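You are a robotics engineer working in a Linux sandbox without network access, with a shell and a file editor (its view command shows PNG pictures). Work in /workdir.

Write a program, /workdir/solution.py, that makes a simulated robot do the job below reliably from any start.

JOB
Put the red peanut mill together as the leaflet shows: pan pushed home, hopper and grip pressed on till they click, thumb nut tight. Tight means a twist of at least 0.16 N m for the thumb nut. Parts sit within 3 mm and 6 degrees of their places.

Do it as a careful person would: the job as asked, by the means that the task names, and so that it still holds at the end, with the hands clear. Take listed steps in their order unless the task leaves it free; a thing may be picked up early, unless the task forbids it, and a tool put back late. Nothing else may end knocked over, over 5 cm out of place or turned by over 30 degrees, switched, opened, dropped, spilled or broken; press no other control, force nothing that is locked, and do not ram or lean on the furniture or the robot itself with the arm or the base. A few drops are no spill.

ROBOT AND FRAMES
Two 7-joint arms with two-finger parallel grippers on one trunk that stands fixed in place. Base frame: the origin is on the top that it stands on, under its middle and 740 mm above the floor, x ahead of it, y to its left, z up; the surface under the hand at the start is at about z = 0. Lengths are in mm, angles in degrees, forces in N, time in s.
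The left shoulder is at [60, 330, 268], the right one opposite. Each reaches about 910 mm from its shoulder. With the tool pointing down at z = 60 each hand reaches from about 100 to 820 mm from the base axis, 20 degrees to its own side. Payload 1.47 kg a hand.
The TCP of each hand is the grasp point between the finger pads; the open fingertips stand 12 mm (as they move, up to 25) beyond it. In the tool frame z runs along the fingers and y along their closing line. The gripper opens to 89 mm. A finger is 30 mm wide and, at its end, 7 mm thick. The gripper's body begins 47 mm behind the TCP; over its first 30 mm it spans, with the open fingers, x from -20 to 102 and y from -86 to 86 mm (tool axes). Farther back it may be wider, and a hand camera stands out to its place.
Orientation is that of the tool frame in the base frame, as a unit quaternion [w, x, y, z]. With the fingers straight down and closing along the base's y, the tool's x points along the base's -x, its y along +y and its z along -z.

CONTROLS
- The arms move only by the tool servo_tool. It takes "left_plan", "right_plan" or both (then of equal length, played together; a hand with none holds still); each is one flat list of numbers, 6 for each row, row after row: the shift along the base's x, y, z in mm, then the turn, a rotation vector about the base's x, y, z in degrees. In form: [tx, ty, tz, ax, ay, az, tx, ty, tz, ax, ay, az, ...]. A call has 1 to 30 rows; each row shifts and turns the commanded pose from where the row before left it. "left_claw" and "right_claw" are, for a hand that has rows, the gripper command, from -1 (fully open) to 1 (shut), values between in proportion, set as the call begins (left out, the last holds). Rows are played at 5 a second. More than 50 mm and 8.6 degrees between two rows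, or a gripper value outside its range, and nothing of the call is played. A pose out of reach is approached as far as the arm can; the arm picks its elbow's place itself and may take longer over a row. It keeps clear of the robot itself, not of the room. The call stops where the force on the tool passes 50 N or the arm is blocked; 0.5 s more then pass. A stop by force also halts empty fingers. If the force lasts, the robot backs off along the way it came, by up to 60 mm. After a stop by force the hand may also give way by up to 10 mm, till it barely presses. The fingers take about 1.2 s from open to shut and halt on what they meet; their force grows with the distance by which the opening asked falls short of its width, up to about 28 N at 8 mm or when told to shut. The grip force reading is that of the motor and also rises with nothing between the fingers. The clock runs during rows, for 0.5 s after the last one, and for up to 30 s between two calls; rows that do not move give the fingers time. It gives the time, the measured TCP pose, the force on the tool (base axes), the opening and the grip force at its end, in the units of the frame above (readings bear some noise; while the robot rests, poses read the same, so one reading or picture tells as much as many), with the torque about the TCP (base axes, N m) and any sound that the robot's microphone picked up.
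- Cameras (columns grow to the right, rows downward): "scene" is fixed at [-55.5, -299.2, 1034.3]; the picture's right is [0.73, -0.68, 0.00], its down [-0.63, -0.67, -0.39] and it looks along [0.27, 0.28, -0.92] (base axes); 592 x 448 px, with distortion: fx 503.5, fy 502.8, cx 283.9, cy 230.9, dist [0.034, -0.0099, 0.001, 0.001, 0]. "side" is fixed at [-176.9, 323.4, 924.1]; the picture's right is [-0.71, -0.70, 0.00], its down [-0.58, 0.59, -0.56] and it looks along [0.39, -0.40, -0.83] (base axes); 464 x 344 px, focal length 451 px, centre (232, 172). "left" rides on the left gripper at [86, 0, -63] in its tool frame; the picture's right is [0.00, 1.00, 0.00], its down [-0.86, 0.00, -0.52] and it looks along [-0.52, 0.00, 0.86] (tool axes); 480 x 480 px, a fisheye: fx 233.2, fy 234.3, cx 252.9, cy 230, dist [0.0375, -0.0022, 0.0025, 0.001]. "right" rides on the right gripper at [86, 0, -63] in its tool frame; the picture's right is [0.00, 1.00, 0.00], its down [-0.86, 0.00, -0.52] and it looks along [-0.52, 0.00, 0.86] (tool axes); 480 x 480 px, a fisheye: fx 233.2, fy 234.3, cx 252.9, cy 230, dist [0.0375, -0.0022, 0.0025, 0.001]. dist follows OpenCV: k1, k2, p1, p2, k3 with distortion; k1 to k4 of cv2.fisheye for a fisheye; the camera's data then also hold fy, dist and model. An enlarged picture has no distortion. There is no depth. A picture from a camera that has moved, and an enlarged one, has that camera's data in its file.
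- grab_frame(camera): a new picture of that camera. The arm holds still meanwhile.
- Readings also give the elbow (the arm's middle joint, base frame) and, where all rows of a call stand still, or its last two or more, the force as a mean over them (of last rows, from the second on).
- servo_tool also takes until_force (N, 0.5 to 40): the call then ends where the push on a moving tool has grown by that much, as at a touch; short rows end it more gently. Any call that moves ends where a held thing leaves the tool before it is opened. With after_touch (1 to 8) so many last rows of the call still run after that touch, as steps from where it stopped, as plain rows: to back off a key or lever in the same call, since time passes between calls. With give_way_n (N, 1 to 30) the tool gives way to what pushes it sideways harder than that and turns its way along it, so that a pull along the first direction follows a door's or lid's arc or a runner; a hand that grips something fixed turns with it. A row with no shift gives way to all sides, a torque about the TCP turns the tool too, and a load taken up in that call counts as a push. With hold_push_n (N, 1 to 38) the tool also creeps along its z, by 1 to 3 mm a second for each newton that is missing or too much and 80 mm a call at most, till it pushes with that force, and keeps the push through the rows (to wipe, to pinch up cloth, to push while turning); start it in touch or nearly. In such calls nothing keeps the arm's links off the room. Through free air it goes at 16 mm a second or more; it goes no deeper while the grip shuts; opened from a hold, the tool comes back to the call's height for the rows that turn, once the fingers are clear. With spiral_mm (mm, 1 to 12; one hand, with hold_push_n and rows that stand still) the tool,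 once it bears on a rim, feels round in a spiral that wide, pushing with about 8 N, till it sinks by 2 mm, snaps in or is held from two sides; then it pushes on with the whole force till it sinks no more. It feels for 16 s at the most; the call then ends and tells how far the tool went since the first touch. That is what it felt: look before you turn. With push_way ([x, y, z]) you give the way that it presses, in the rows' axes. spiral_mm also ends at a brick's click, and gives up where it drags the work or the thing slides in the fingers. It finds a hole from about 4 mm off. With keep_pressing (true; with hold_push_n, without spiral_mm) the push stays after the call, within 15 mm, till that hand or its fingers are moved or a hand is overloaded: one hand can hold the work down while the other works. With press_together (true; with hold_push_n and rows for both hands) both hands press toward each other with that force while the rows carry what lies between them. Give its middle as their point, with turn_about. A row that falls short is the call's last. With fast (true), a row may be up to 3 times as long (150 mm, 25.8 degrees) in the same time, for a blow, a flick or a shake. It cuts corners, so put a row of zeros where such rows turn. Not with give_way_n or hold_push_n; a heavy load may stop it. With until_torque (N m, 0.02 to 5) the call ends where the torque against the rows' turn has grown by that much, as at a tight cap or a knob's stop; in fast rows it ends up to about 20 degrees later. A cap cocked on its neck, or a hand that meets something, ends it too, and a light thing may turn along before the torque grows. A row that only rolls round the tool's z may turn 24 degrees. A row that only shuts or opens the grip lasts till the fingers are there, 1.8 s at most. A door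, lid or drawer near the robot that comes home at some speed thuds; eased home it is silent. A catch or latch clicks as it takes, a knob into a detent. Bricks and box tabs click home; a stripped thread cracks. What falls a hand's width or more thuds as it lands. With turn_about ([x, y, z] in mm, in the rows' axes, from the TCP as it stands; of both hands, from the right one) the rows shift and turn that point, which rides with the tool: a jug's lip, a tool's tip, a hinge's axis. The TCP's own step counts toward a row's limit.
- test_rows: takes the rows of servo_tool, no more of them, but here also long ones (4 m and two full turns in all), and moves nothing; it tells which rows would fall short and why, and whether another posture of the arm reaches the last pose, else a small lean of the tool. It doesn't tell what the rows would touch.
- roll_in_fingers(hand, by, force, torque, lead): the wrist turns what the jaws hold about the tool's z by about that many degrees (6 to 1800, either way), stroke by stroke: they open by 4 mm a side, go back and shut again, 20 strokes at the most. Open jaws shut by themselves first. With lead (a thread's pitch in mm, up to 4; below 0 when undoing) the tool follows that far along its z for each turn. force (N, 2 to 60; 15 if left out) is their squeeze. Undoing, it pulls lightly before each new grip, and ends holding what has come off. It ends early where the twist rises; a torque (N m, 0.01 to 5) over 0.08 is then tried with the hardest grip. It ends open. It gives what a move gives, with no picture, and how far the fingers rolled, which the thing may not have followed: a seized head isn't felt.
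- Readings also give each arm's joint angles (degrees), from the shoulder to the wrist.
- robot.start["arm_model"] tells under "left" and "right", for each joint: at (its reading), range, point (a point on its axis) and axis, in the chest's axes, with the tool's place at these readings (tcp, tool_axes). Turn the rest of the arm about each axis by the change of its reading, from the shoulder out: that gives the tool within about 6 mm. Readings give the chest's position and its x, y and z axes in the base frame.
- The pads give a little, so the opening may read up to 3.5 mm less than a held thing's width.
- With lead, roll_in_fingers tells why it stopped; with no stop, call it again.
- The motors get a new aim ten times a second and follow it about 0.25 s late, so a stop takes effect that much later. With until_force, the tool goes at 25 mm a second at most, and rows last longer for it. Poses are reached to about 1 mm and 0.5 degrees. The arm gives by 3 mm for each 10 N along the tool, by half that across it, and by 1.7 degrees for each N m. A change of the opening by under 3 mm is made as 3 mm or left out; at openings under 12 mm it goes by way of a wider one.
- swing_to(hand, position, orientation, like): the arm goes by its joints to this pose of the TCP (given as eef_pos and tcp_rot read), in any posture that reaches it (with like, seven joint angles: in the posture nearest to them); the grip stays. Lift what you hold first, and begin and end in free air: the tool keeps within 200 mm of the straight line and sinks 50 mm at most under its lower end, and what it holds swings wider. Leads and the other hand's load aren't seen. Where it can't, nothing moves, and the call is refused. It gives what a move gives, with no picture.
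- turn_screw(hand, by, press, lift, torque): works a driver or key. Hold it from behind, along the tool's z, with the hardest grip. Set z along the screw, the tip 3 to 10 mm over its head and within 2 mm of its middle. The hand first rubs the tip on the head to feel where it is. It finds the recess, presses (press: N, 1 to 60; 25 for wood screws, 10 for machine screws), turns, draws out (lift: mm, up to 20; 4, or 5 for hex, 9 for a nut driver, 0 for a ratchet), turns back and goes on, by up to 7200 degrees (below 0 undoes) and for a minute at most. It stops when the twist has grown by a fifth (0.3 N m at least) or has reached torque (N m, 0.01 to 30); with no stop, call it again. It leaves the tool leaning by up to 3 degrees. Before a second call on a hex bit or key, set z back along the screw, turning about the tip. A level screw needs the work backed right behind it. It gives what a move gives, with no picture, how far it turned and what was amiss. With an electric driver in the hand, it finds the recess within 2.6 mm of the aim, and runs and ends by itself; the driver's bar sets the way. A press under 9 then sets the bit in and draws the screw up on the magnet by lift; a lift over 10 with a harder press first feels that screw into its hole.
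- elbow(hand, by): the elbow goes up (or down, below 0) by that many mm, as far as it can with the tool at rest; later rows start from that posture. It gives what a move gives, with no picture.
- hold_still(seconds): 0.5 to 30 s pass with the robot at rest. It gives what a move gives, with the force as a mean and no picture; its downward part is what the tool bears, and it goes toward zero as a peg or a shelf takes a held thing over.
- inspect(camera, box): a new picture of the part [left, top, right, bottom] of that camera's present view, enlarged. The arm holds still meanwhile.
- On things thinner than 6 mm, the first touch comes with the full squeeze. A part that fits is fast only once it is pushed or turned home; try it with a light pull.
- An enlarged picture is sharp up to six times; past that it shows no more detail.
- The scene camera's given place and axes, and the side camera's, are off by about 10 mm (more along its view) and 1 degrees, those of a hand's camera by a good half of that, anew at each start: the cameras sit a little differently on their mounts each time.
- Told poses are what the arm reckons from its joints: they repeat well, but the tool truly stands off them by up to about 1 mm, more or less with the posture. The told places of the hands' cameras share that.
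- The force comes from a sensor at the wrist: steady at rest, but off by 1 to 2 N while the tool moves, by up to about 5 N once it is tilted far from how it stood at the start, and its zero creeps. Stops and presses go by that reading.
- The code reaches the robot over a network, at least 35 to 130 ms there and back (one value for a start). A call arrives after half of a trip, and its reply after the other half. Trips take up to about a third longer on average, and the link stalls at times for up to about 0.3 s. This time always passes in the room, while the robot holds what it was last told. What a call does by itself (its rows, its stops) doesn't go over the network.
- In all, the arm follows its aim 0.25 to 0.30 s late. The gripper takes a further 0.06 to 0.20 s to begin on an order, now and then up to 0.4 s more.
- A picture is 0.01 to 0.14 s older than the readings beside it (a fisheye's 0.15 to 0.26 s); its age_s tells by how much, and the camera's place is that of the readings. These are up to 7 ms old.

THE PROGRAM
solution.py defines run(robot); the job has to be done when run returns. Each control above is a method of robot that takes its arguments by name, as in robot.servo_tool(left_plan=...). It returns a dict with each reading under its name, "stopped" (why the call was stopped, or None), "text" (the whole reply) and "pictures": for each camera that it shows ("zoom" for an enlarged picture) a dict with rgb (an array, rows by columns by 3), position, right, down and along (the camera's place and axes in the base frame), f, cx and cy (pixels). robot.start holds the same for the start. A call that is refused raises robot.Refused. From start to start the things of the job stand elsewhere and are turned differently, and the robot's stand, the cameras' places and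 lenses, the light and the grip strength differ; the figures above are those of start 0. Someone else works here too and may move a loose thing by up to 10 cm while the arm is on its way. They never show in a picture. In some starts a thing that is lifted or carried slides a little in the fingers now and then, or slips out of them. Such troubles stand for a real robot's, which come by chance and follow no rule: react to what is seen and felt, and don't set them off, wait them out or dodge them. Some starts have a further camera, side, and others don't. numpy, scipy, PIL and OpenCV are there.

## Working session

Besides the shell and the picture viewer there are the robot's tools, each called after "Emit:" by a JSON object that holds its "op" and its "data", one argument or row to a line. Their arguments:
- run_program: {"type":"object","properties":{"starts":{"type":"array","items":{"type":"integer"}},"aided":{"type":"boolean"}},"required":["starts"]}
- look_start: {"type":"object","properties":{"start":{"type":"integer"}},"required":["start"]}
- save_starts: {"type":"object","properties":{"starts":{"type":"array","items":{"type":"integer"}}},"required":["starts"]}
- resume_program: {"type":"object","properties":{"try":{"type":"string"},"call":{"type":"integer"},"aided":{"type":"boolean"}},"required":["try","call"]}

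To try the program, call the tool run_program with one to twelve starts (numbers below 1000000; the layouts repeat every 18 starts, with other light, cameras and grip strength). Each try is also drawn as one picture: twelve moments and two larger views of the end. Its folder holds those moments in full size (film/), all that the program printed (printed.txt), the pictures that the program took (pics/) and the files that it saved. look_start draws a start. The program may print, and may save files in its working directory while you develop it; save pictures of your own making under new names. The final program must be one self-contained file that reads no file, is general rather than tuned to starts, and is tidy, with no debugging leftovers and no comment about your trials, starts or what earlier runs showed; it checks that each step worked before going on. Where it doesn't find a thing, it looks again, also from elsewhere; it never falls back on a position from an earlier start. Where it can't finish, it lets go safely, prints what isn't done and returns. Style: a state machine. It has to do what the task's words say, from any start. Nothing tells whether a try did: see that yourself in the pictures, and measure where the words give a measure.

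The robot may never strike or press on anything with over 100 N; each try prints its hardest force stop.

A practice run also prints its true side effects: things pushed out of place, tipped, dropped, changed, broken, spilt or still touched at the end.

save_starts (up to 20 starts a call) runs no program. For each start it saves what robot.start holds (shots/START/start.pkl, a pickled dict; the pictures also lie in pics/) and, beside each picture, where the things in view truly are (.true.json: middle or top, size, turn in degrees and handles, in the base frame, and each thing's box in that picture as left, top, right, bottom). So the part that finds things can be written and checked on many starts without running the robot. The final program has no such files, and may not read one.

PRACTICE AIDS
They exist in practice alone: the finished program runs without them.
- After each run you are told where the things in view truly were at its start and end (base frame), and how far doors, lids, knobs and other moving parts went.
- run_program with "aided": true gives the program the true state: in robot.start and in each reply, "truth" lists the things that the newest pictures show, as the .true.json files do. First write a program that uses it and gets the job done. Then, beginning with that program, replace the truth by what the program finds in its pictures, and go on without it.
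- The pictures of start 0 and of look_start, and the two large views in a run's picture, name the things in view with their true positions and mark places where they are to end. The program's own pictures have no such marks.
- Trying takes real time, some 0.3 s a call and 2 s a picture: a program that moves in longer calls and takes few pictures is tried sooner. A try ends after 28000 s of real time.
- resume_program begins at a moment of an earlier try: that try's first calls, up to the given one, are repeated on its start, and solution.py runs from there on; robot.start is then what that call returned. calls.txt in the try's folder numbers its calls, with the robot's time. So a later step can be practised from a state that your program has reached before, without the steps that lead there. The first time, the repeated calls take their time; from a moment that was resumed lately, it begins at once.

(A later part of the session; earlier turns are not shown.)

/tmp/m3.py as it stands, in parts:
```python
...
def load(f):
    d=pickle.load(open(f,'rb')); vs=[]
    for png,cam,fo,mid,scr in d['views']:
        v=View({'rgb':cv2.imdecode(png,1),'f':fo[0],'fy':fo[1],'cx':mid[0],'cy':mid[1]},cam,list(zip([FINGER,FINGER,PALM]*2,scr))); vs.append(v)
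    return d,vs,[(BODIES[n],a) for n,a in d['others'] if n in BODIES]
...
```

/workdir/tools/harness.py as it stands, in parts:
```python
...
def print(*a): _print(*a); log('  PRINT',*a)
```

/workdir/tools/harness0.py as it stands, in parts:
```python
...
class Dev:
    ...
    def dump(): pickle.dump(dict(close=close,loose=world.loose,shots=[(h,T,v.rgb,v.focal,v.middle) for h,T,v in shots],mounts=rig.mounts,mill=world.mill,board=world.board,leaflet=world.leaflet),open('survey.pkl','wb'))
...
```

View /workdir/view/a.png

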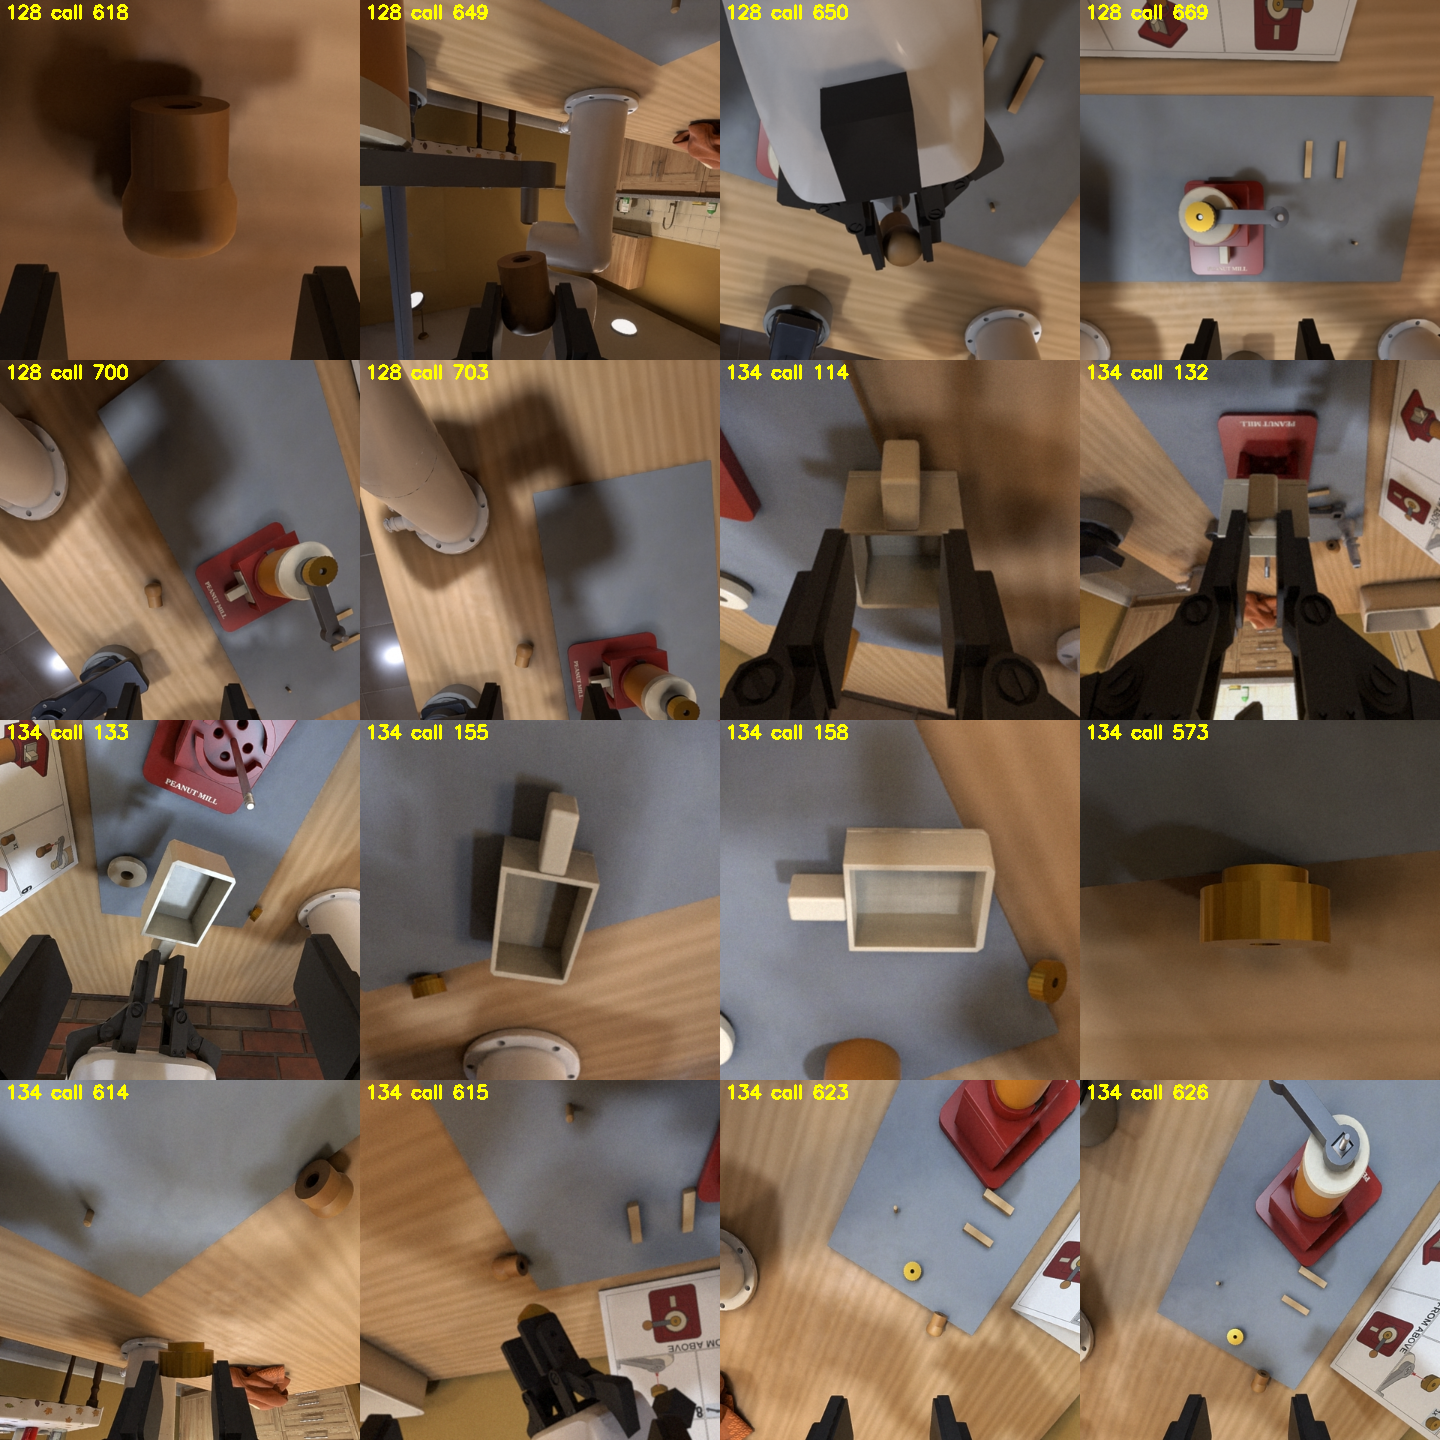

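Emit:
{"op": "run_program", "data": {
  "starts": [138,139,140,141,142,144,149,154,165,172]
}}

```text
start 138: the program ran to its end; ended at 1188 s after 765 calls; force stops 0; side effects: none; picture: runs/059_start138/film.png
truly, at the start (base frame, mm): peanut mill middle [226.0, -114.0, 90.0], turned -87.0 degrees; catch pan middle [117.0, 114.0, 25.0], turned 12.0 degrees; ring burr middle [340.0, -435.0, 17.0], turned -144.0 degrees; auger middle [157.0, -497.0, 15.0], turned 2.0 degrees; hopper cover middle [368.0, 175.0, 17.0], turned -72.0 degrees; crank middle [375.0, -217.0, 26.0], turned -165.0 degrees; hopper middle [255.0, 105.0, 36.0], turned -20.0 degrees; thumb nut middle [401.0, 44.0, 16.0], turned 106.0 degrees; crank grip middle [474.0, -324.0, 14.0], turned -158.0 degrees; mill leaflet middle [555.0, -90.0, 133.0], turned -87.0 degrees; mill board middle [276.0, -111.0, 12.0], turned -87.0 degrees
truly, at the end (base frame, mm): peanut mill middle [226.0, -114.0, 90.0], turned -87.0 degrees; catch pan middle [229.0, -114.0, 36.0], turned -87.0 degrees; ring burr middle [246.0, -113.0, 82.0], turned -87.0 degrees; auger middle [246.0, -112.0, 116.0], turned 1.0 degrees; hopper cover middle [246.0, -112.0, 140.0], turned -113.0 degrees; crank middle [247.0, -149.0, 163.0], turned -89.0 degrees; hopper middle [246.0, -113.0, 110.0], turned -31.0 degrees; thumb nut middle [246.0, -113.0, 169.0], turned -86.0 degrees; crank grip middle [247.0, -189.0, 177.0], turned -149.0 degrees
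nut, pick: the left hand didn't get a good hold of the nut
The mill is assembled.

start 139: the program ran to its end; ended at 1054 s after 674 calls; force stops 0; side effects: none; picture: runs/059_start139/film.png
truly, at the start (base frame, mm): peanut mill middle [279.0, 30.0, 90.0], turned -94.0 degrees; catch pan middle [264.0, 158.0, 26.0], turned 117.0 degrees; ring burr middle [448.0, -114.0, 20.0], turned 178.0 degrees; auger middle [377.0, -130.0, 54.0], turned -97.0 degrees; hopper cover middle [424.0, 173.0, 17.0], turned 172.0 degrees; crank middle [268.0, -248.0, 21.0], turned -25.0 degrees; hopper middle [362.0, 328.0, 36.0], turned -70.0 degrees; thumb nut middle [262.0, 338.0, 16.0], turned -4.0 degrees; crank grip middle [441.0, -248.0, 22.0], turned 25.0 degrees; mill board middle [329.0, 27.0, 12.0], turned -94.0 degrees; mill leaflet middle [608.0, -2.0, 133.0], turned -91.0 degrees
truly, at the end (base frame, mm): peanut mill middle [280.0, 30.0, 90.0], turned -94.0 degrees; catch pan middle [283.0, 30.0, 36.0], turned -94.0 degrees; ring burr middle [300.0, 29.0, 82.0], turned 87.0 degrees; auger middle [300.0, 29.0, 116.0], turned -93.0 degrees; hopper cover middle [300.0, 29.0, 140.0], turned 138.0 degrees; crank middle [298.0, -7.0, 163.0], turned -93.0 degrees; hopper middle [300.0, 29.0, 110.0], turned -118.0 degrees; thumb nut middle [300.0, 29.0, 169.0], turned 9.0 degrees; crank grip middle [296.0, -47.0, 177.0], turned 49.0 degrees
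pan, pick: the pan isn't where it was
The mill is assembled.

start 140: the program ran to its end; ended at 1081 s after 658 calls; force stops 0; side effects: none; picture: runs/059_start140/film.png
truly, at the start (base frame, mm): peanut mill middle [386.0, -53.0, 90.0], turned 103.0 degrees; catch pan middle [365.0, 92.0, 26.0], turned 1.0 degrees; ring burr middle [314.0, -188.0, 20.0], turned 76.0 degrees; auger middle [174.0, -190.0, 46.0], turned -139.0 degrees; hopper cover middle [485.0, 206.0, 17.0], turned 117.0 degrees; crank middle [351.0, -281.0, 21.0], turned -32.0 degrees; hopper middle [441.0, 115.0, 36.0], turned -83.0 degrees; thumb nut middle [297.0, 80.0, 16.0], turned 34.0 degrees; crank grip middle [53.0, -205.0, 14.0], turned -83.0 degrees; mill board middle [352.0, -61.0, 12.0], turned -90.0 degrees; mill leaflet middle [610.0, -101.0, 133.0], turned -89.0 degrees
truly, at the end (base frame, mm): peanut mill middle [386.0, -54.0, 90.0], turned 103.0 degrees; catch pan middle [384.0, -55.0, 36.0], turned 103.0 degrees; ring burr middle [367.0, -58.0, 82.0], turned 103.0 degrees; auger middle [367.0, -59.0, 116.0], turned -166.0 degrees; hopper cover middle [367.0, -58.0, 140.0], turned 85.0 degrees; crank middle [358.0, -23.0, 163.0], turned 104.0 degrees; hopper middle [367.0, -58.0, 110.0], turned -100.0 degrees; thumb nut middle [367.0, -58.0, 169.0], turned -160.0 degrees; crank grip middle [348.0, 15.0, 177.0], turned -78.0 degrees
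The mill is assembled.

start 141: the program ran to its end; ended at 1104 s after 702 calls; force stops 0; side effects: none; picture: runs/059_start141/film.png
truly, at the start (base frame, mm): peanut mill middle [299.0, 84.0, 90.0], turned -90.0 degrees; catch pan middle [373.0, 362.0, 26.0], turned 43.0 degrees; ring burr middle [271.0, -201.0, 20.0], turned 17.0 degrees; auger middle [115.0, -99.0, 46.0], turned -110.0 degrees; hopper cover middle [408.0, 224.0, 17.0], turned 177.0 degrees; crank middle [336.0, -76.0, 25.0], turned -29.0 degrees; hopper middle [260.0, 353.0, 36.0], turned -161.0 degrees; thumb nut middle [498.0, 320.0, 12.0], turned -83.0 degrees; crank grip middle [458.0, -261.0, 14.0], turned -67.0 degrees; mill board middle [349.0, 83.0, 12.0], turned -90.0 degrees; mill leaflet middle [606.0, 76.0, 133.0], turned -89.0 degrees
truly, at the end (base frame, mm): peanut mill middle [299.0, 84.0, 90.0], turned -91.0 degrees; catch pan middle [302.0, 84.0, 36.0], turned -91.0 degrees; ring burr middle [319.0, 84.0, 82.0], turned -90.0 degrees; auger middle [319.0, 84.0, 116.0], turned -90.0 degrees; hopper cover middle [319.0, 84.0, 140.0], turned 146.0 degrees; crank middle [320.0, 48.0, 163.0], turned -90.0 degrees; hopper middle [319.0, 84.0, 110.0], turned 153.0 degrees; thumb nut middle [319.0, 84.0, 169.0], turned 175.0 degrees; crank grip middle [319.0, 8.0, 177.0], turned 139.0 degrees
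pan, carry: it has shifted in the fingers
The mill is assembled.

start 142: the program ran to its end; ended at 1397 s after 902 calls; force stops 0; side effects: none; picture: runs/059_start142/film.png
truly, at the start (base frame, mm): peanut mill middle [313.0, 29.0, 90.0], turned -175.0 degrees; catch pan middle [283.0, 168.0, 26.0], turned -92.0 degrees; ring burr middle [196.0, -105.0, 20.0], turned -77.0 degrees; auger middle [126.0, -224.0, 15.0], turned 106.0 degrees; hopper cover middle [138.0, 197.0, 9.0], turned -114.0 degrees; crank middle [422.0, -160.0, 25.0], turned -145.0 degrees; hopper middle [322.0, 266.0, 36.0], turned -98.0 degrees; thumb nut middle [438.0, 327.0, 16.0], turned -141.0 degrees; crank grip middle [403.0, -316.0, 14.0], turned -129.0 degrees; mill leaflet middle [610.0, 25.0, 133.0], turned -90.0 degrees; mill board middle [335.0, 31.0, 12.0], turned -92.0 degrees
truly, at the end (base frame, mm): peanut mill middle [314.0, 29.0, 90.0], turned -175.0 degrees; catch pan middle [315.0, 26.0, 36.0], turned -175.0 degrees; ring burr middle [316.0, 9.0, 82.0], turned -175.0 degrees; auger middle [316.0, 9.0, 116.0], turned 95.0 degrees; hopper cover middle [316.0, 9.0, 140.0], turned -96.0 degrees; crank middle [280.0, 6.0, 163.0], turned -175.0 degrees; hopper middle [315.0, 9.0, 110.0], turned -135.0 degrees; thumb nut middle [315.0, 9.0, 169.0], turned 22.0 degrees; crank grip middle [240.0, 2.0, 177.0], turned 125.0 degrees
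pan, carry: the pan has left the right hand
pan, carry: it has shifted in the fingers
cover, pick: the right hand didn't get a good hold of the cover
grip, carry: the grip has left the right hand
grip, pick: the grip isn't in the right hand
The mill is assembled.

start 144: the program ran to its end; ended at 1269 s after 796 calls; force stops 0; side effects: none; picture: runs/059_start144/film.png
truly, at the start (base frame, mm): peanut mill middle [244.0, -20.0, 90.0], turned -91.0 degrees; catch pan middle [140.0, 167.0, 23.0], turned -60.0 degrees; ring burr middle [91.0, -144.0, 12.0], turned -47.0 degrees; auger middle [250.0, -306.0, 54.0], turned 122.0 degrees; hopper cover middle [378.0, 222.0, 17.0], turned 101.0 degrees; crank middle [363.0, -169.0, 29.0], turned -107.0 degrees; hopper middle [229.0, 263.0, 36.0], turned -175.0 degrees; thumb nut middle [380.0, 114.0, 16.0], turned 69.0 degrees; crank grip middle [356.0, -417.0, 14.0], turned -99.0 degrees; mill leaflet middle [558.0, -130.0, 133.0], turned -89.0 degrees; mill board middle [294.0, -21.0, 12.0], turned -91.0 degrees
truly, at the end (base frame, mm): peanut mill middle [244.0, -20.0, 90.0], turned -91.0 degrees; catch pan middle [247.0, -19.0, 36.0], turned -91.0 degrees; ring burr middle [264.0, -20.0, 82.0], turned 89.0 degrees; auger middle [264.0, -20.0, 116.0], turned 86.0 degrees; hopper cover middle [264.0, -20.0, 140.0], turned 55.0 degrees; crank middle [262.0, -56.0, 163.0], turned -94.0 degrees; hopper middle [264.0, -20.0, 110.0], turned -133.0 degrees; thumb nut middle [264.0, -20.0, 169.0], turned -116.0 degrees; crank grip middle [259.0, -96.0, 177.0], turned -69.0 degrees; mill leaflet middle [558.0, -130.0, 133.0], turned -89.0 degrees; mill board middle [294.0, -21.0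, 12.0], turned -91.0 degrees
pan, carry: it has shifted in the fingers
burr, carry: it has shifted in the fingers
The mill is assembled.

start 149: the program ran to its end; ended at 1068 s after 656 calls; force stops 0; side effects: none; picture: runs/059_start149/film.png
truly, at the start (base frame, mm): peanut mill middle [290.0, -34.0, 90.0], turned -90.0 degrees; catch pan middle [278.0, 94.0, 26.0], turned -5.0 degrees; ring burr middle [185.0, -161.0, 17.0], turned -105.0 degrees; auger middle [209.0, -246.0, 54.0], turned 98.0 degrees; hopper cover middle [145.0, 120.0, 9.0], turned -49.0 degrees; crank middle [370.0, -189.0, 26.0], turned 47.0 degrees; hopper middle [420.0, 89.0, 36.0], turned -115.0 degrees; thumb nut middle [477.0, -188.0, 16.0], turned 6.0 degrees; crank grip middle [270.0, -276.0, 22.0], turned 11.0 degrees; mill leaflet middle [609.0, -13.0, 133.0], turned -91.0 degrees; mill board middle [340.0, -34.0, 12.0], turned -90.0 degrees
truly, at the end (base frame, mm): peanut mill middle [290.0, -34.0, 90.0], turned -90.0 degrees; catch pan middle [293.0, -35.0, 36.0], turned -90.0 degrees; ring burr middle [311.0, -34.0, 82.0], turned -90.0 degrees; auger middle [310.0, -34.0, 116.0], turned 90.0 degrees; hopper cover middle [310.0, -34.0, 140.0], turned -78.0 degrees; crank middle [310.0, -70.0, 163.0], turned -90.0 degrees; hopper middle [310.0, -34.0, 110.0], turned -145.0 degrees; thumb nut middle [310.0, -34.0, 169.0], turned -165.0 degrees; crank grip middle [310.0, -110.0, 177.0], turned 0.0 degrees
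The mill is assembled.

start 154: the program ran to its end; ended at 1174 s after 719 calls; force stops 0; side effects: none; picture: runs/059_start154/film.png
truly, at the start (base frame, mm): peanut mill middle [243.0, 15.0, 90.0], turned -92.0 degrees; catch pan middle [301.0, 130.0, 26.0], turned 92.0 degrees; ring burr middle [375.0, -305.0, 19.0], turned 145.0 degrees; auger middle [180.0, -355.0, 15.0], turned 171.0 degrees; hopper cover middle [361.0, 328.0, 15.0], turned -46.0 degrees; crank middle [244.0, -139.0, 21.0], turned 155.0 degrees; hopper middle [290.0, 237.0, 36.0], turned 80.0 degrees; thumb nut middle [394.0, 155.0, 16.0], turned 35.0 degrees; crank grip middle [388.0, -143.0, 22.0], turned -99.0 degrees; mill leaflet middle [560.0, -25.0, 133.0], turned -90.0 degrees; mill board middle [292.0, 13.0, 12.0], turned -92.0 degrees
truly, at the end (base frame, mm): peanut mill middle [243.0, 15.0, 90.0], turned -92.0 degrees; catch pan middle [246.0, 14.0, 36.0], turned -92.0 degrees; ring burr middle [263.0, 14.0, 82.0], turned 88.0 degrees; auger middle [263.0, 15.0, 116.0], turned -1.0 degrees; hopper cover middle [263.0, 15.0, 140.0], turned -49.0 degrees; crank middle [262.0, -22.0, 163.0], turned -91.0 degrees; hopper middle [263.0, 14.0, 110.0], turned 78.0 degrees; thumb nut middle [263.0, 14.0, 169.0], turned -156.0 degrees; crank grip middle [261.0, -61.0, 177.0], turned -47.0 degrees; mill leaflet middle [560.0, -25.0, 133.0], turned -90.0 degrees
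The mill is assembled.

start 165: the program ran to its end; ended at 1217 s after 770 calls; force stops 0; side effects: none; picture: runs/059_start165/film.png
truly, at the start (base frame, mm): peanut mill middle [351.0, 74.0, 90.0], turned 78.0 degrees; catch pan middle [160.0, 228.0, 18.0], turned 65.0 degrees; ring burr middle [311.0, -279.0, 20.0], turned 62.0 degrees; auger middle [383.0, -307.0, 54.0], turned 171.0 degrees; hopper cover middle [419.0, 215.0, 17.0], turned -170.0 degrees; crank middle [437.0, -129.0, 21.0], turned 65.0 degrees; hopper middle [307.0, 254.0, 36.0], turned 0.0 degrees; thumb nut middle [384.0, 364.0, 8.0], turned -1.0 degrees; crank grip middle [122.0, -156.0, 14.0], turned -179.0 degrees; mill board middle [337.0, -3.0, 12.0], turned -90.0 degrees; mill leaflet middle [603.0, 41.0, 133.0], turned -88.0 degrees
truly, at the end (base frame, mm): peanut mill middle [351.0, 74.0, 90.0], turned 78.0 degrees; catch pan middle [348.0, 75.0, 36.0], turned 78.0 degrees; ring burr middle [332.0, 78.0, 82.0], turned 78.0 degrees; auger middle [332.0, 78.0, 116.0], turned 167.0 degrees; hopper cover middle [331.0, 78.0, 140.0], turned 163.0 degrees; crank middle [339.0, 114.0, 163.0], turned 78.0 degrees; hopper middle [332.0, 78.0, 110.0], turned -8.0 degrees; thumb nut middle [331.0, 78.0, 169.0], turned 143.0 degrees; crank grip middle [348.0, 153.0, 177.0], turned -171.0 degrees
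burr, pick: the burr isn't in the right hand
nut, pick: the nut isn't in the left hand
grip, carry: the grip has left the right hand
The mill is assembled.

start 172: the program ran to its end; ended at 1609 s after 918 calls; force stops 1, the hardest at 56 N; side effects: none; picture: runs/059_start172/film.png
truly, at the start (base frame, mm): peanut mill middle [243.0, 15.0, 90.0], turned -92.0 degrees; catch pan middle [301.0, 130.0, 26.0], turned 92.0 degrees; ring burr middle [375.0, -305.0, 19.0], turned 145.0 degrees; auger middle [180.0, -355.0, 15.0], turned 171.0 degrees; hopper cover middle [361.0, 328.0, 15.0], turned -46.0 degrees; crank middle [244.0, -139.0, 21.0], turned 155.0 degrees; hopper middle [290.0, 237.0, 36.0], turned 80.0 degrees; thumb nut middle [394.0, 155.0, 16.0], turned 35.0 degrees; crank grip middle [388.0, -143.0, 22.0], turned -99.0 degrees; mill leaflet middle [560.0, -25.0, 133.0], turned -90.0 degrees; mill board middle [292.0, 13.0, 12.0], turned -92.0 degrees
truly, at the end (base frame, mm): peanut mill middle [244.0, 14.0, 90.0], turned -91.0 degrees; catch pan middle [247.0, 14.0, 36.0], turned -91.0 degrees; ring burr middle [264.0, 14.0, 82.0], turned 89.0 degrees; auger middle [264.0, 14.0, 116.0], turned 89.0 degrees; hopper cover middle [264.0, 14.0, 140.0], turned -51.0 degrees; crank middle [264.0, -22.0, 163.0], turned -91.0 degrees; hopper middle [264.0, 14.0, 110.0], turned 78.0 degrees; thumb nut middle [264.0, 14.0, 169.0], turned -154.0 degrees; crank grip middle [263.0, -62.0, 177.0], turned 58.0 degrees
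burr, pick: the burr isn't in the right hand
auger, carry: the auger has left the right hand
auger, pick: the auger isn't in the right hand
hopper, pick: the right arm's swing was cut short: stopped (right hand): the force on the tool passed its limit at 56 N (the readings are from after the stop); the commanded pose is now the measured one
The mill is assembled.
```

```bash
cd /workdir; python3 - <<'EOF'
import itertools
for s,lo,hi in ((172,250,620),):
    L=[l.split() for l in open(f'runs/059_start{s}/calls.txt')]
    L=[l for l in L if lo<=int(l[0])<=hi]
    print(s,' '.join(f"{g[0][0]}:{k[:5]}x{len(g)}({g[0][1]})" for k,g in ((k,list(g)) for k,g in itertools.groupby(L,key=lambda l:l[3])) if k!='hold_still'))
EOF
ls runs/059_start172/film; cat runs/059_start172/printed.txt; cat src/h_scout.py | sed -n 1,70p; sed -n 1,35p src/g1_world.py; sed -n 58,90p src/g1_world.py
```

```text
172 250:swingx17(420.4) 267:test_x1(438.3) 268:swingx3(440.8) 272:inspex2(445.7) 274:servox1(452.4) 276:inspex2(453.6) 278:servox12(456.8) 291:inspex2(473.3) 293:servox1(480.0) 294:swingx2(483.1) 296:test_x1(486.5) 298:inspex1(487.8) 299:servox1(492.3) 301:inspex1(493.5) 302:servox4(496.4) 306:swingx10(508.1) 316:servox1(519.0) 317:swingx2(521.1) 320:inspex1(524.2) 321:swingx1(525.7) 323:inspex1(526.9) 324:swingx1(530.4) 326:inspex1(531.6) 327:swingx2(534.6) 330:inspex1(538.4) 331:swingx1(542.6) 333:inspex1(543.8) 334:swingx4(547.0) 339:inspex1(554.6) 340:servox1(566.4) 341:swingx3(568.8) 344:test_x1(575.0) 346:inspex1(576.4) 347:servox4(582.3) 351:swingx1(594.2) 353:inspex1(595.4) 354:swingx3(599.3) 358:inspex1(606.1) 359:swingx3(619.6) 362:test_x1(625.7) 364:inspex1(626.9) 365:servox4(632.8) 369:swingx1(644.5) 371:inspex1(645.7) 372:swingx3(649.0) 376:inspex1(655.9) 377:swingx3(669.8) 380:test_x1(676.0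) 382:inspex1(677.1) 383:servox4(683.9) 387:swingx1(696.1) 389:inspex1(697.4) 390:swingx1(699.3) 392:inspex1(700.5) 393:swingx2(711.3) 395:test_x1(713.1) 397:inspex1(714.3) 398:servox4(720.2) 402:swingx1(732.1) 404:inspex1(733.4) 405:swingx4(735.0) 410:inspex1(744.1) 411:servox1(748.6) 412:swingx2(752.6) 414:test_x1(756.3) 416:inspex1(757.5) 417:servox1(761.7) 419:inspex1(762.9) 420:servox6(765.6) 426:swingx1(778.7) 428:inspex1(779.9) 429:swingx1(781.1) 431:inspex1(782.3) 432:swingx2(787.1) 435:inspex1(789.4) 436:swingx1(790.9) 438:inspex1(792.1) 439:swingx1(797.6) 440:test_x1(797.7) 442:inspex1(798.9) 443:servox1(802.9) 445:inspex1(804.1) 446:servox4(806.8) 450:swingx17(817.9) 467:test_x1(834.1) 468:swingx2(837.1) 471:inspex2(842.2) 473:servox16(846.3) 489:swingx1(866.8) 491:inspex1(868.0) 492:swingx1(870.4) 494:inspex1(871.7) 495:servox1(879.8) 496:swingx1(882.9) 497:test_x1(883.0) 499:inspex1(884.2) 500:servox1(888.1) 502:inspex1(889.4) 503:servox4(892.1) 507:swingx15(902.4) 522:test_x1(916.9) 523:swingx1(918.6) 525:inspex2(919.8) 527:servox1(921.5) 529:inspex2(922.8) 531:servox1(924.0) 533:inspex2(925.3) 535:servox1(926.6) 537:inspex2(927.8) 539:servox35(929.1) 575:inspex2(964.8) 577:servox1(971.4) 578:swingx4(973.9) 583:inspex1(981.5) 584:swingx1(982.9) 586:inspex1(984.1) 587:swingx1(989.5) 589:inspex1(990.7) 590:swingx1(993.1) 592:inspex1(994.4) 593:servox1(1003.5) 594:swingx2(1006.0) 596:test_x1(1009.5) 598:inspex1(1010.7) 599:servox1(1014.6) 601:inspex1(1015.9) 602:servox4(1018.6) 606:swingx11(1026.6) 617:test_x1(1036.4) 618:swingx2(1040.0)
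00_0s.png
01_46s.png
02_105s.png
03_168s.png
04_242s.png
05_342s.png
06_537s.png
07_753s.png
08_935s.png
09_1100s.png
10_1416s.png
11_1609s.png
burr, pick: the burr isn't in the right hand
auger, carry: the auger has left the right hand
auger, pick: the auger isn't in the right hand
hopper, pick: the right arm's swing was cut short: stopped (right hand): the force on the tool passed its limit at 56 N (the readings are from after the stop); the commanded pose is now the measured one
The mill is assembled.


# ---------------------------------------------------------------- moving and looking

# The middles of the overviews on the left hand's side, and of those farther out where a part may roll.
PATCHES = ((400, 110), (140, 110), (150, 370), (400, 370))
OUTSKIRTS = ((560, 400), (330, 520))


class Scout:
    """Moves the arms through free air and looks at things."""

    def __init__(self, rig, world):
        self.rig, self.world = rig, world
        self.load = dict.fromkeys(HANDS)

    def balls(self, hand):
        balls = gripper_balls(self.rig.opening(hand))
        if self.load[hand]:
            name, grasp, _ = self.load[hand]
            balls = np.vstack([balls, carried(inv(grasp), body_balls(BODIES[name]))[0]])
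        return balls

    def arm_balls(self, hand):
        return whole_arm(self.rig.arms[hand], self.rig.joints(hand))[0]

    def travel(self, hand, posture):
        """Swings to a posture; tells whether there was a way."""
        def swing(stop):
            taken = self.rig.swing(hand, stop)
            if load and not self.rig.grips(hand):
                raise Trouble(f"the {load.name} has left the {hand} hand")
            return taken

        load, refused = self.load[hand], []
        router = Router(self.rig.arms[hand], self.world.hazards(bool(load)), self.balls(hand),
                        self.arm_balls(other(hand)))
        while len(refused) < 3 and (route := router.route(self.rig.joints(hand), posture, refused)):
            route = router.gentle(self.rig.joints(hand), route) if load and not refused else route
            taken = len(list(itertools.takewhile(swing, route)))
            if taken >= len(route) - 1:
                return taken == len(route)
            refused.append(route[taken])
        return False

    def aim(self, hand, point, distances, slants, dislike=None, shun=None):
        """Points the camera at a point; slant is the line of sight's angle from the vertical.

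        dislike gives a cost for each camera place; shun are spheres that the arm has to leave room for.
        """
        arm, mount, things = self.rig.arms[hand], self.rig.mounts[hand], self.world.hazards()
        sight = unit(mount[:3, :3] @ (0, -0.3, 1))
        tools = np.array([pose(point) @ tool_down((0, 0, 0), yaw, slant - angle(sight, EZ)) @
                          pose(-mount[:3, 3] - distance * sight)
                          for yaw in range(0, 360, 20) for slant in slants for distance in distances])
        tools = tools[room_among(things, carried(tools, self.balls(hand))) > 20]
        if not len(tools):
            return False
        costs, postures = reach(arm, tools[:, None], things)
        others = self.arm_balls(other(hand))
        others = others if shun is None else np.vstack([others, shun])
        costs[room_between(whole_arm(arm, postures), others) < 25] = np.inf
        eyes = (tools @ mount)[:, :3, 3]
        line = point + np.linspace(0.25, 1, 16)[:, None] * (eyes - point)[:, None]
        line = np.concatenate([line, np.full((*line.shape[:2], 1), 6.0)], 2)
        screens = [(body, at) for body, at in things if body is not PARTS_LAYER]
        costs += 3 * (room_among(screens, line) < 0) + 3 * (room_between(line, others) < -10)
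        costs += np.abs(postures - self.rig.joints(hand)).max(1) / 400 + (dislike(eyes) if dislike else 0)
        return any(self.travel(hand, postures[i]) for i in np.argsort(costs)[:5] if np.isfinite(costs[i]))



# ---------------------------------------------------------------- what is known of the bench

UPRIGHT = np.eye(4)
FIXTURES = [(TABLE, UPRIGHT), (STAND, UPRIGHT), *((FOOT, pose(foot)) for foot in FEET),
            (Body([block(-600, 900, 690, 1200, 0, 1200, False)]), UPRIGHT)]
BACK_WALL = Body([block(193, 400, -1200, 1200, 0, 1200, False), block(-35, 400, -1200, 1200, 600, 1200, False)])
CLUTTER = Body([block(-90, 900, 570, 1200, 0, 130, False), block(-90, 900, -1200, -570, 0, 130, False)])
UNSEEN = [(BACK_WALL, shift(450)),
          (Body([Prism([[(440, 0), (900, 0), (900, 270), (586, 270)]], -900, 900, False)]), turn(EX, 90))]
PARTS_LAYER = Body([block(60, 900, -900, 900, -200, 0, False)])
PAN_LANE = Body([block(-38, 38, -163, -40, 0, 200, False)])
FLOOR = (TABLE, BODIES["board"], BODIES["fittings"])


class World:
    def __init__(self):
        self.mill = self.board = self.leaflet = None
        self.mill_in_doubt = True
        self.loose = {}
        self.seats = {"mill": np.eye(4)}
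        self.square = self.wall_gap = 0.0

    def assembly(self, without=None):
        """The mill and what is on it, in the mill's frame."""
        return [(BODIES[name], seat) for name, seat in self.seats.items() if name != without]

    def stack(self):
        """The mill and those parts on it that have no play."""
        return [(BODIES[name], seat) for name, seat in self.seats.items() if name not in ("pan", "crank", "grip")]

    def mounted(self, without=None):
        return [(body, self.mill @ seat) for body, seat in self.assembly(without)]

        fit = max(fits, key=lambda fit: fit.score, default=None)
        if fit is None or fit.score < 0.3:
            return False
        self.mill, self.mill_in_doubt = level(fit.pose, BOARD_TOP), False
        return True

    def furniture(self):
        if self.board is None or self.leaflet is None:
            return FIXTURES + UNSEEN
        return FIXTURES + [(BODIES["board"], self.board), (BODIES["fittings"], self.board),
                           (CLUTTER, shift(y=self.board[1, 3])), (BODIES["leaflet"], self.leaflet),
                           (BACK_WALL, self.leaflet @ shift(self.wall_gap) @ turn(EX, -90))]

    def note(self, name, place):
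        """Notes where a loose part lies; the wall is taken to be right behind the leaflet till a part shows more."""
        self.loose[name] = place
        depth = apply(inv(self.leaflet) @ place, BODIES[name].creases[:, :3])[:, 0].max()
        self.wall_gap = max(self.wall_gap, depth + 2 - BODIES["leaflet"].high[0])

    def strewn(self, without=None):
        return [(BODIES[name], at) for name, at in self.loose.items() if name != without]

    def in_lane(self):
        """The parts that lie in the way of the pan, as long as that isn't in the mill."""
        return [name for name, at in self.loose.items() if name != "pan" and "pan" not in self.seats and
                room_among([(PAN_LANE, self.mill)], carried(at, body_balls(BODIES[name])))[0] < 0]

    def things(self, without=None):
        """Everything that is known to stand on the bench."""
        return self.furniture() + self.strewn(without) + self.mounted(without)

    def in_sight(self, without):
        """The things that may stand before a part in a picture."""
```

View /workdir/runs/059_start172/film.png

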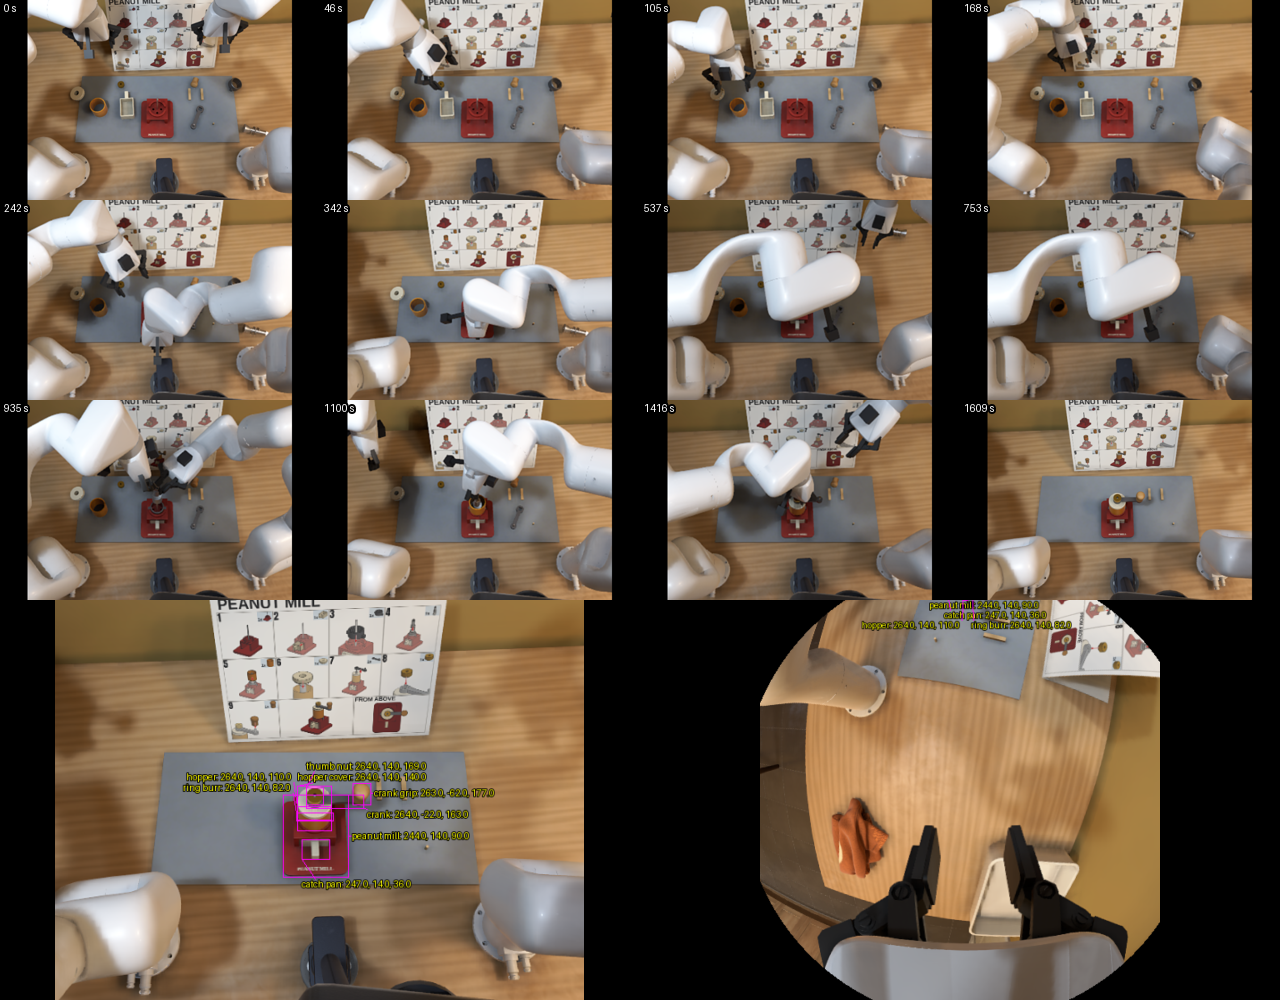

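```bash
cd /workdir && sed -n 570,596p runs/059_start172/calls.txt | tr '\n' ';'; echo; python3 - <<'EOF'
import glob,cv2,numpy as np,os,json
s=172
calls=[int(l.split()[0]) for l in open(f'runs/059_start{s}/calls.txt') if 'inspect' in l]
pics=sorted(glob.glob(f'runs/059_start{s}/pics/*_zoom.png'),key=lambda f:int(os.path.basename(f).split('_')[0]))
ims=[]
for c in (525,526,575,576,583,586):
    f=pics[calls.index(c)]; d=json.load(open(f[:-4]+'.json')); print(c,f,d)
    a=cv2.resize(cv2.imread(f),(400,400)); cv2.putText(a,f'{s} call {c}',(5,18),0,0.6,(0,255,255),2); ims.append(a)
a=cv2.imread('runs/059_start172/film/08_935s.png'); a=cv2.resize(a,(1200,int(1200*a.shape[0]/a.shape[1])))
cv2.imwrite('view/a.png',np.vstack([np.hstack(ims[i:i+3]) for i in range(0,6,3)]+[a]))
EOF
ls runs/059_start172/pics | head
```

```text
570 955.9 s servo_tool;571 956.8 s servo_tool;572 958.0 s servo_tool;573 963.6 s servo_tool;574 964.7 s hold_still;575 964.8 s inspect;576 964.9 s inspect;577 971.4 s servo_tool;578 973.9 s swing_to;579 975.5 s swing_to;580 978.6 s swing_to;581 980.3 s swing_to;582 981.4 s hold_still;583 981.5 s inspect;584 982.9 s swing_to;585 984.0 s hold_still;586 984.1 s inspect;587 989.5 s swing_to;588 990.6 s hold_still;589 990.7 s inspect;590 993.1 s swing_to;591 994.2 s hold_still;592 994.4 s inspect;593 1003.5 s servo_tool;594 1006.0 s swing_to;595 1009.3 s swing_to;596 1009.5 s test_rows;
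525 runs/059_start172/pics/574_zoom.png {'position': [319.9, -47.5, 182.1], 'right': [-0.7349, -0.6782, 0.0019], 'down': [0.351, -0.3781, 0.8566], 'along': [-0.5802, 0.6302, 0.5159], 'f': 263.3, 'cx': 233.6, 'cy': 406.5, 'age_s': 0.2}
526 runs/059_start172/pics/575_zoom.png {'position': [247.9, 142.9, 397.4], 'right': [0.9847, 0.1743, 0.0012], 'down': [0.1189, -0.6766, 0.7267], 'along': [0.1275, -0.7155, -0.6869], 'f': 352.3, 'cx': 239.5, 'cy': 374.6, 'age_s': 0.221}
575 runs/059_start172/pics/625_zoom.png {'position': [320.4, -49.2, 184.5], 'right': [-0.7353, -0.6778, 0.0019], 'down': [0.3475, -0.3746, 0.8596], 'along': [-0.5819, 0.6327, 0.511], 'f': 252.7, 'cx': 234.7, 'cy': 425.1, 'age_s': 0.192}
576 runs/059_start172/pics/626_zoom.png {'position': [247.9, 142.9, 397.4], 'right': [0.9846, 0.1744, 0.0012], 'down': [0.1189, -0.6766, 0.7267], 'along': [0.1275, -0.7155, -0.6869], 'f': 784.0, 'cx': 239.4, 'cy': 590.7, 'age_s': 0.227}
583 runs/059_start172/pics/633_zoom.png {'position': [298.5, 176.2, 395.0], 'right': [0.985, -0.1727, -0.0007], 'down': [-0.1655, -0.945, 0.282], 'along': [-0.0493, -0.2776, -0.9594], 'f': 300.1, 'cx': 240.8, 'cy': 380.6, 'age_s': 0.254}
586 runs/059_start172/pics/636_zoom.png {'position': [296.0, 301.8, 394.7], 'right': [0.8673, 0.4977, 0.0017], 'down': [0.4767, -0.8316, 0.285], 'along': [0.1433, -0.2463, -0.9586], 'f': 300.1, 'cx': 240.8, 'cy': 380.6, 'age_s': 0.253}
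000_left.json
000_left.png
000_right.json
000_right.png
000_scene.json
000_scene.png
000_side.json
000_side.png
006_zoom.json
006_zoom.png
```

View /workdir/view/a.png

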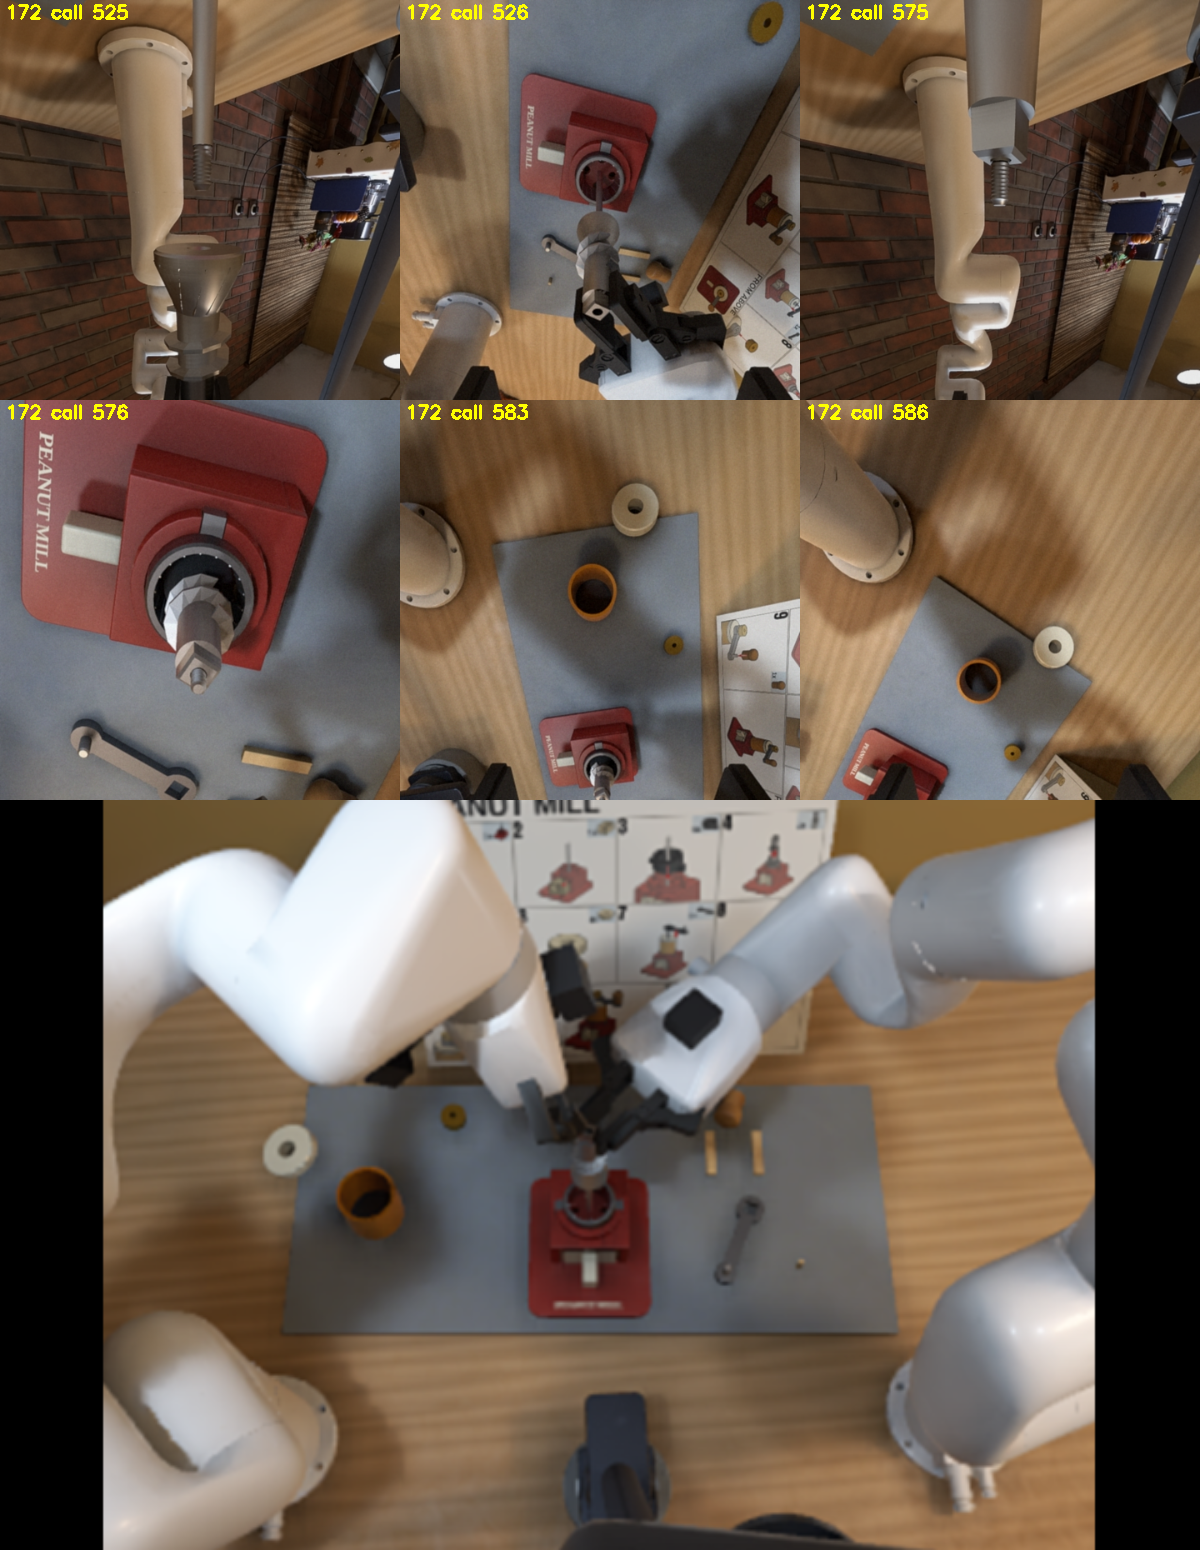

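```bash
cd /workdir && cmp solution.py final_058.py && cat > solution.py <<'EOF'
import pickle
def run(robot):
    print(robot.start["text"])
    out={'start':{k:v for k,v in robot.start.items()}}
    for cam in ('scene','side','left','right'):
        try: out[cam]=robot.grab_frame(camera=cam)['pictures'][cam]
        except Exception as e: print(cam,e)
    pickle.dump(out,open('state.pkl','wb'))
EOF
```

```text
(no output)
```

Emit:
{"op": "resume_program", "data": {
  "try": "059_start172",
  "call": 578
}}

```text
start 172: the program ran to its end; ended at 974 s after 4 calls; force stops 0; side effects: none; picture: runs/060_start172/film.png
truly, at the start (base frame, mm): peanut mill middle [243.0, 15.0, 90.0], turned -92.0 degrees; catch pan middle [301.0, 130.0, 26.0], turned 92.0 degrees; ring burr middle [375.0, -305.0, 19.0], turned 145.0 degrees; auger middle [180.0, -355.0, 15.0], turned 171.0 degrees; hopper cover middle [361.0, 328.0, 15.0], turned -46.0 degrees; crank middle [244.0, -139.0, 21.0], turned 155.0 degrees; hopper middle [290.0, 237.0, 36.0], turned 80.0 degrees; thumb nut middle [394.0, 155.0, 16.0], turned 35.0 degrees; crank grip middle [388.0, -143.0, 22.0], turned -99.0 degrees; mill leaflet middle [560.0, -25.0, 133.0], turned -90.0 degrees; mill board middle [292.0, 13.0, 12.0], turned -92.0 degrees
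truly, at the end (base frame, mm): peanut mill middle [243.0, 15.0, 90.0], turned -92.0 degrees; catch pan middle [245.0, 15.0, 36.0], turned -92.0 degrees; ring burr middle [263.0, 15.0, 82.0], turned 88.0 degrees; auger middle [263.0, 14.0, 116.0], turned 66.0 degrees; hopper cover middle [361.0, 328.0, 15.0], turned -46.0 degrees; crank middle [244.0, -139.0, 21.0], turned 155.0 degrees; hopper middle [290.0, 237.0, 36.0], turned 80.0 degrees; thumb nut middle [394.0, 155.0, 16.0], turned 35.0 degrees; crank grip middle [389.0, -143.0, 22.0], turned -99.0 degrees; mill board middle [293.0, 13.0, 12.0], turned -92.0 degrees; mill leaflet middle [560.0, -25.0, 133.0], turned -90.0 degrees
time: 973.9
left_eef_pos: [369.3, 346.7, 292.0]
left_tcp_rot: [-0.108, 0.495, 0.86, 0.062]
left_force: [0.3, 0.1, 0.9]
left_wrist_torque: [-0.06, 0.01, -0.01]
left_width: 89.0
left_grasp_force: 0.1
left_joint angles: [15.1, -26.9, -7.6, 130.9, -14.5, 85.0, 131.2]
left_elbow: [-21.1, 359.0, 552.9]
right_eef_pos: [277.1, -2.2, 269.9]
right_tcp_rot: [-0.282, 0.65, -0.286, -0.645]
right_force: [1.2, 1.2, 0.0]
right_wrist_torque: [-0.01, 0.02, 0.29]
right_width: 73.3
right_grasp_force: 0.1
right_joint angles: [22.0, 8.2, -3.8, 132.7, 70.6, 105.2, 36.4]
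right_elbow: [148.1, -298.0, 551.0]
chest position: [0.1, 0.1, 268.1]
chest axes: [[1.0, 0.0, 0.0], [0.0, 1.0, 0.0], [0.0, 0.0, 1.0]]
```

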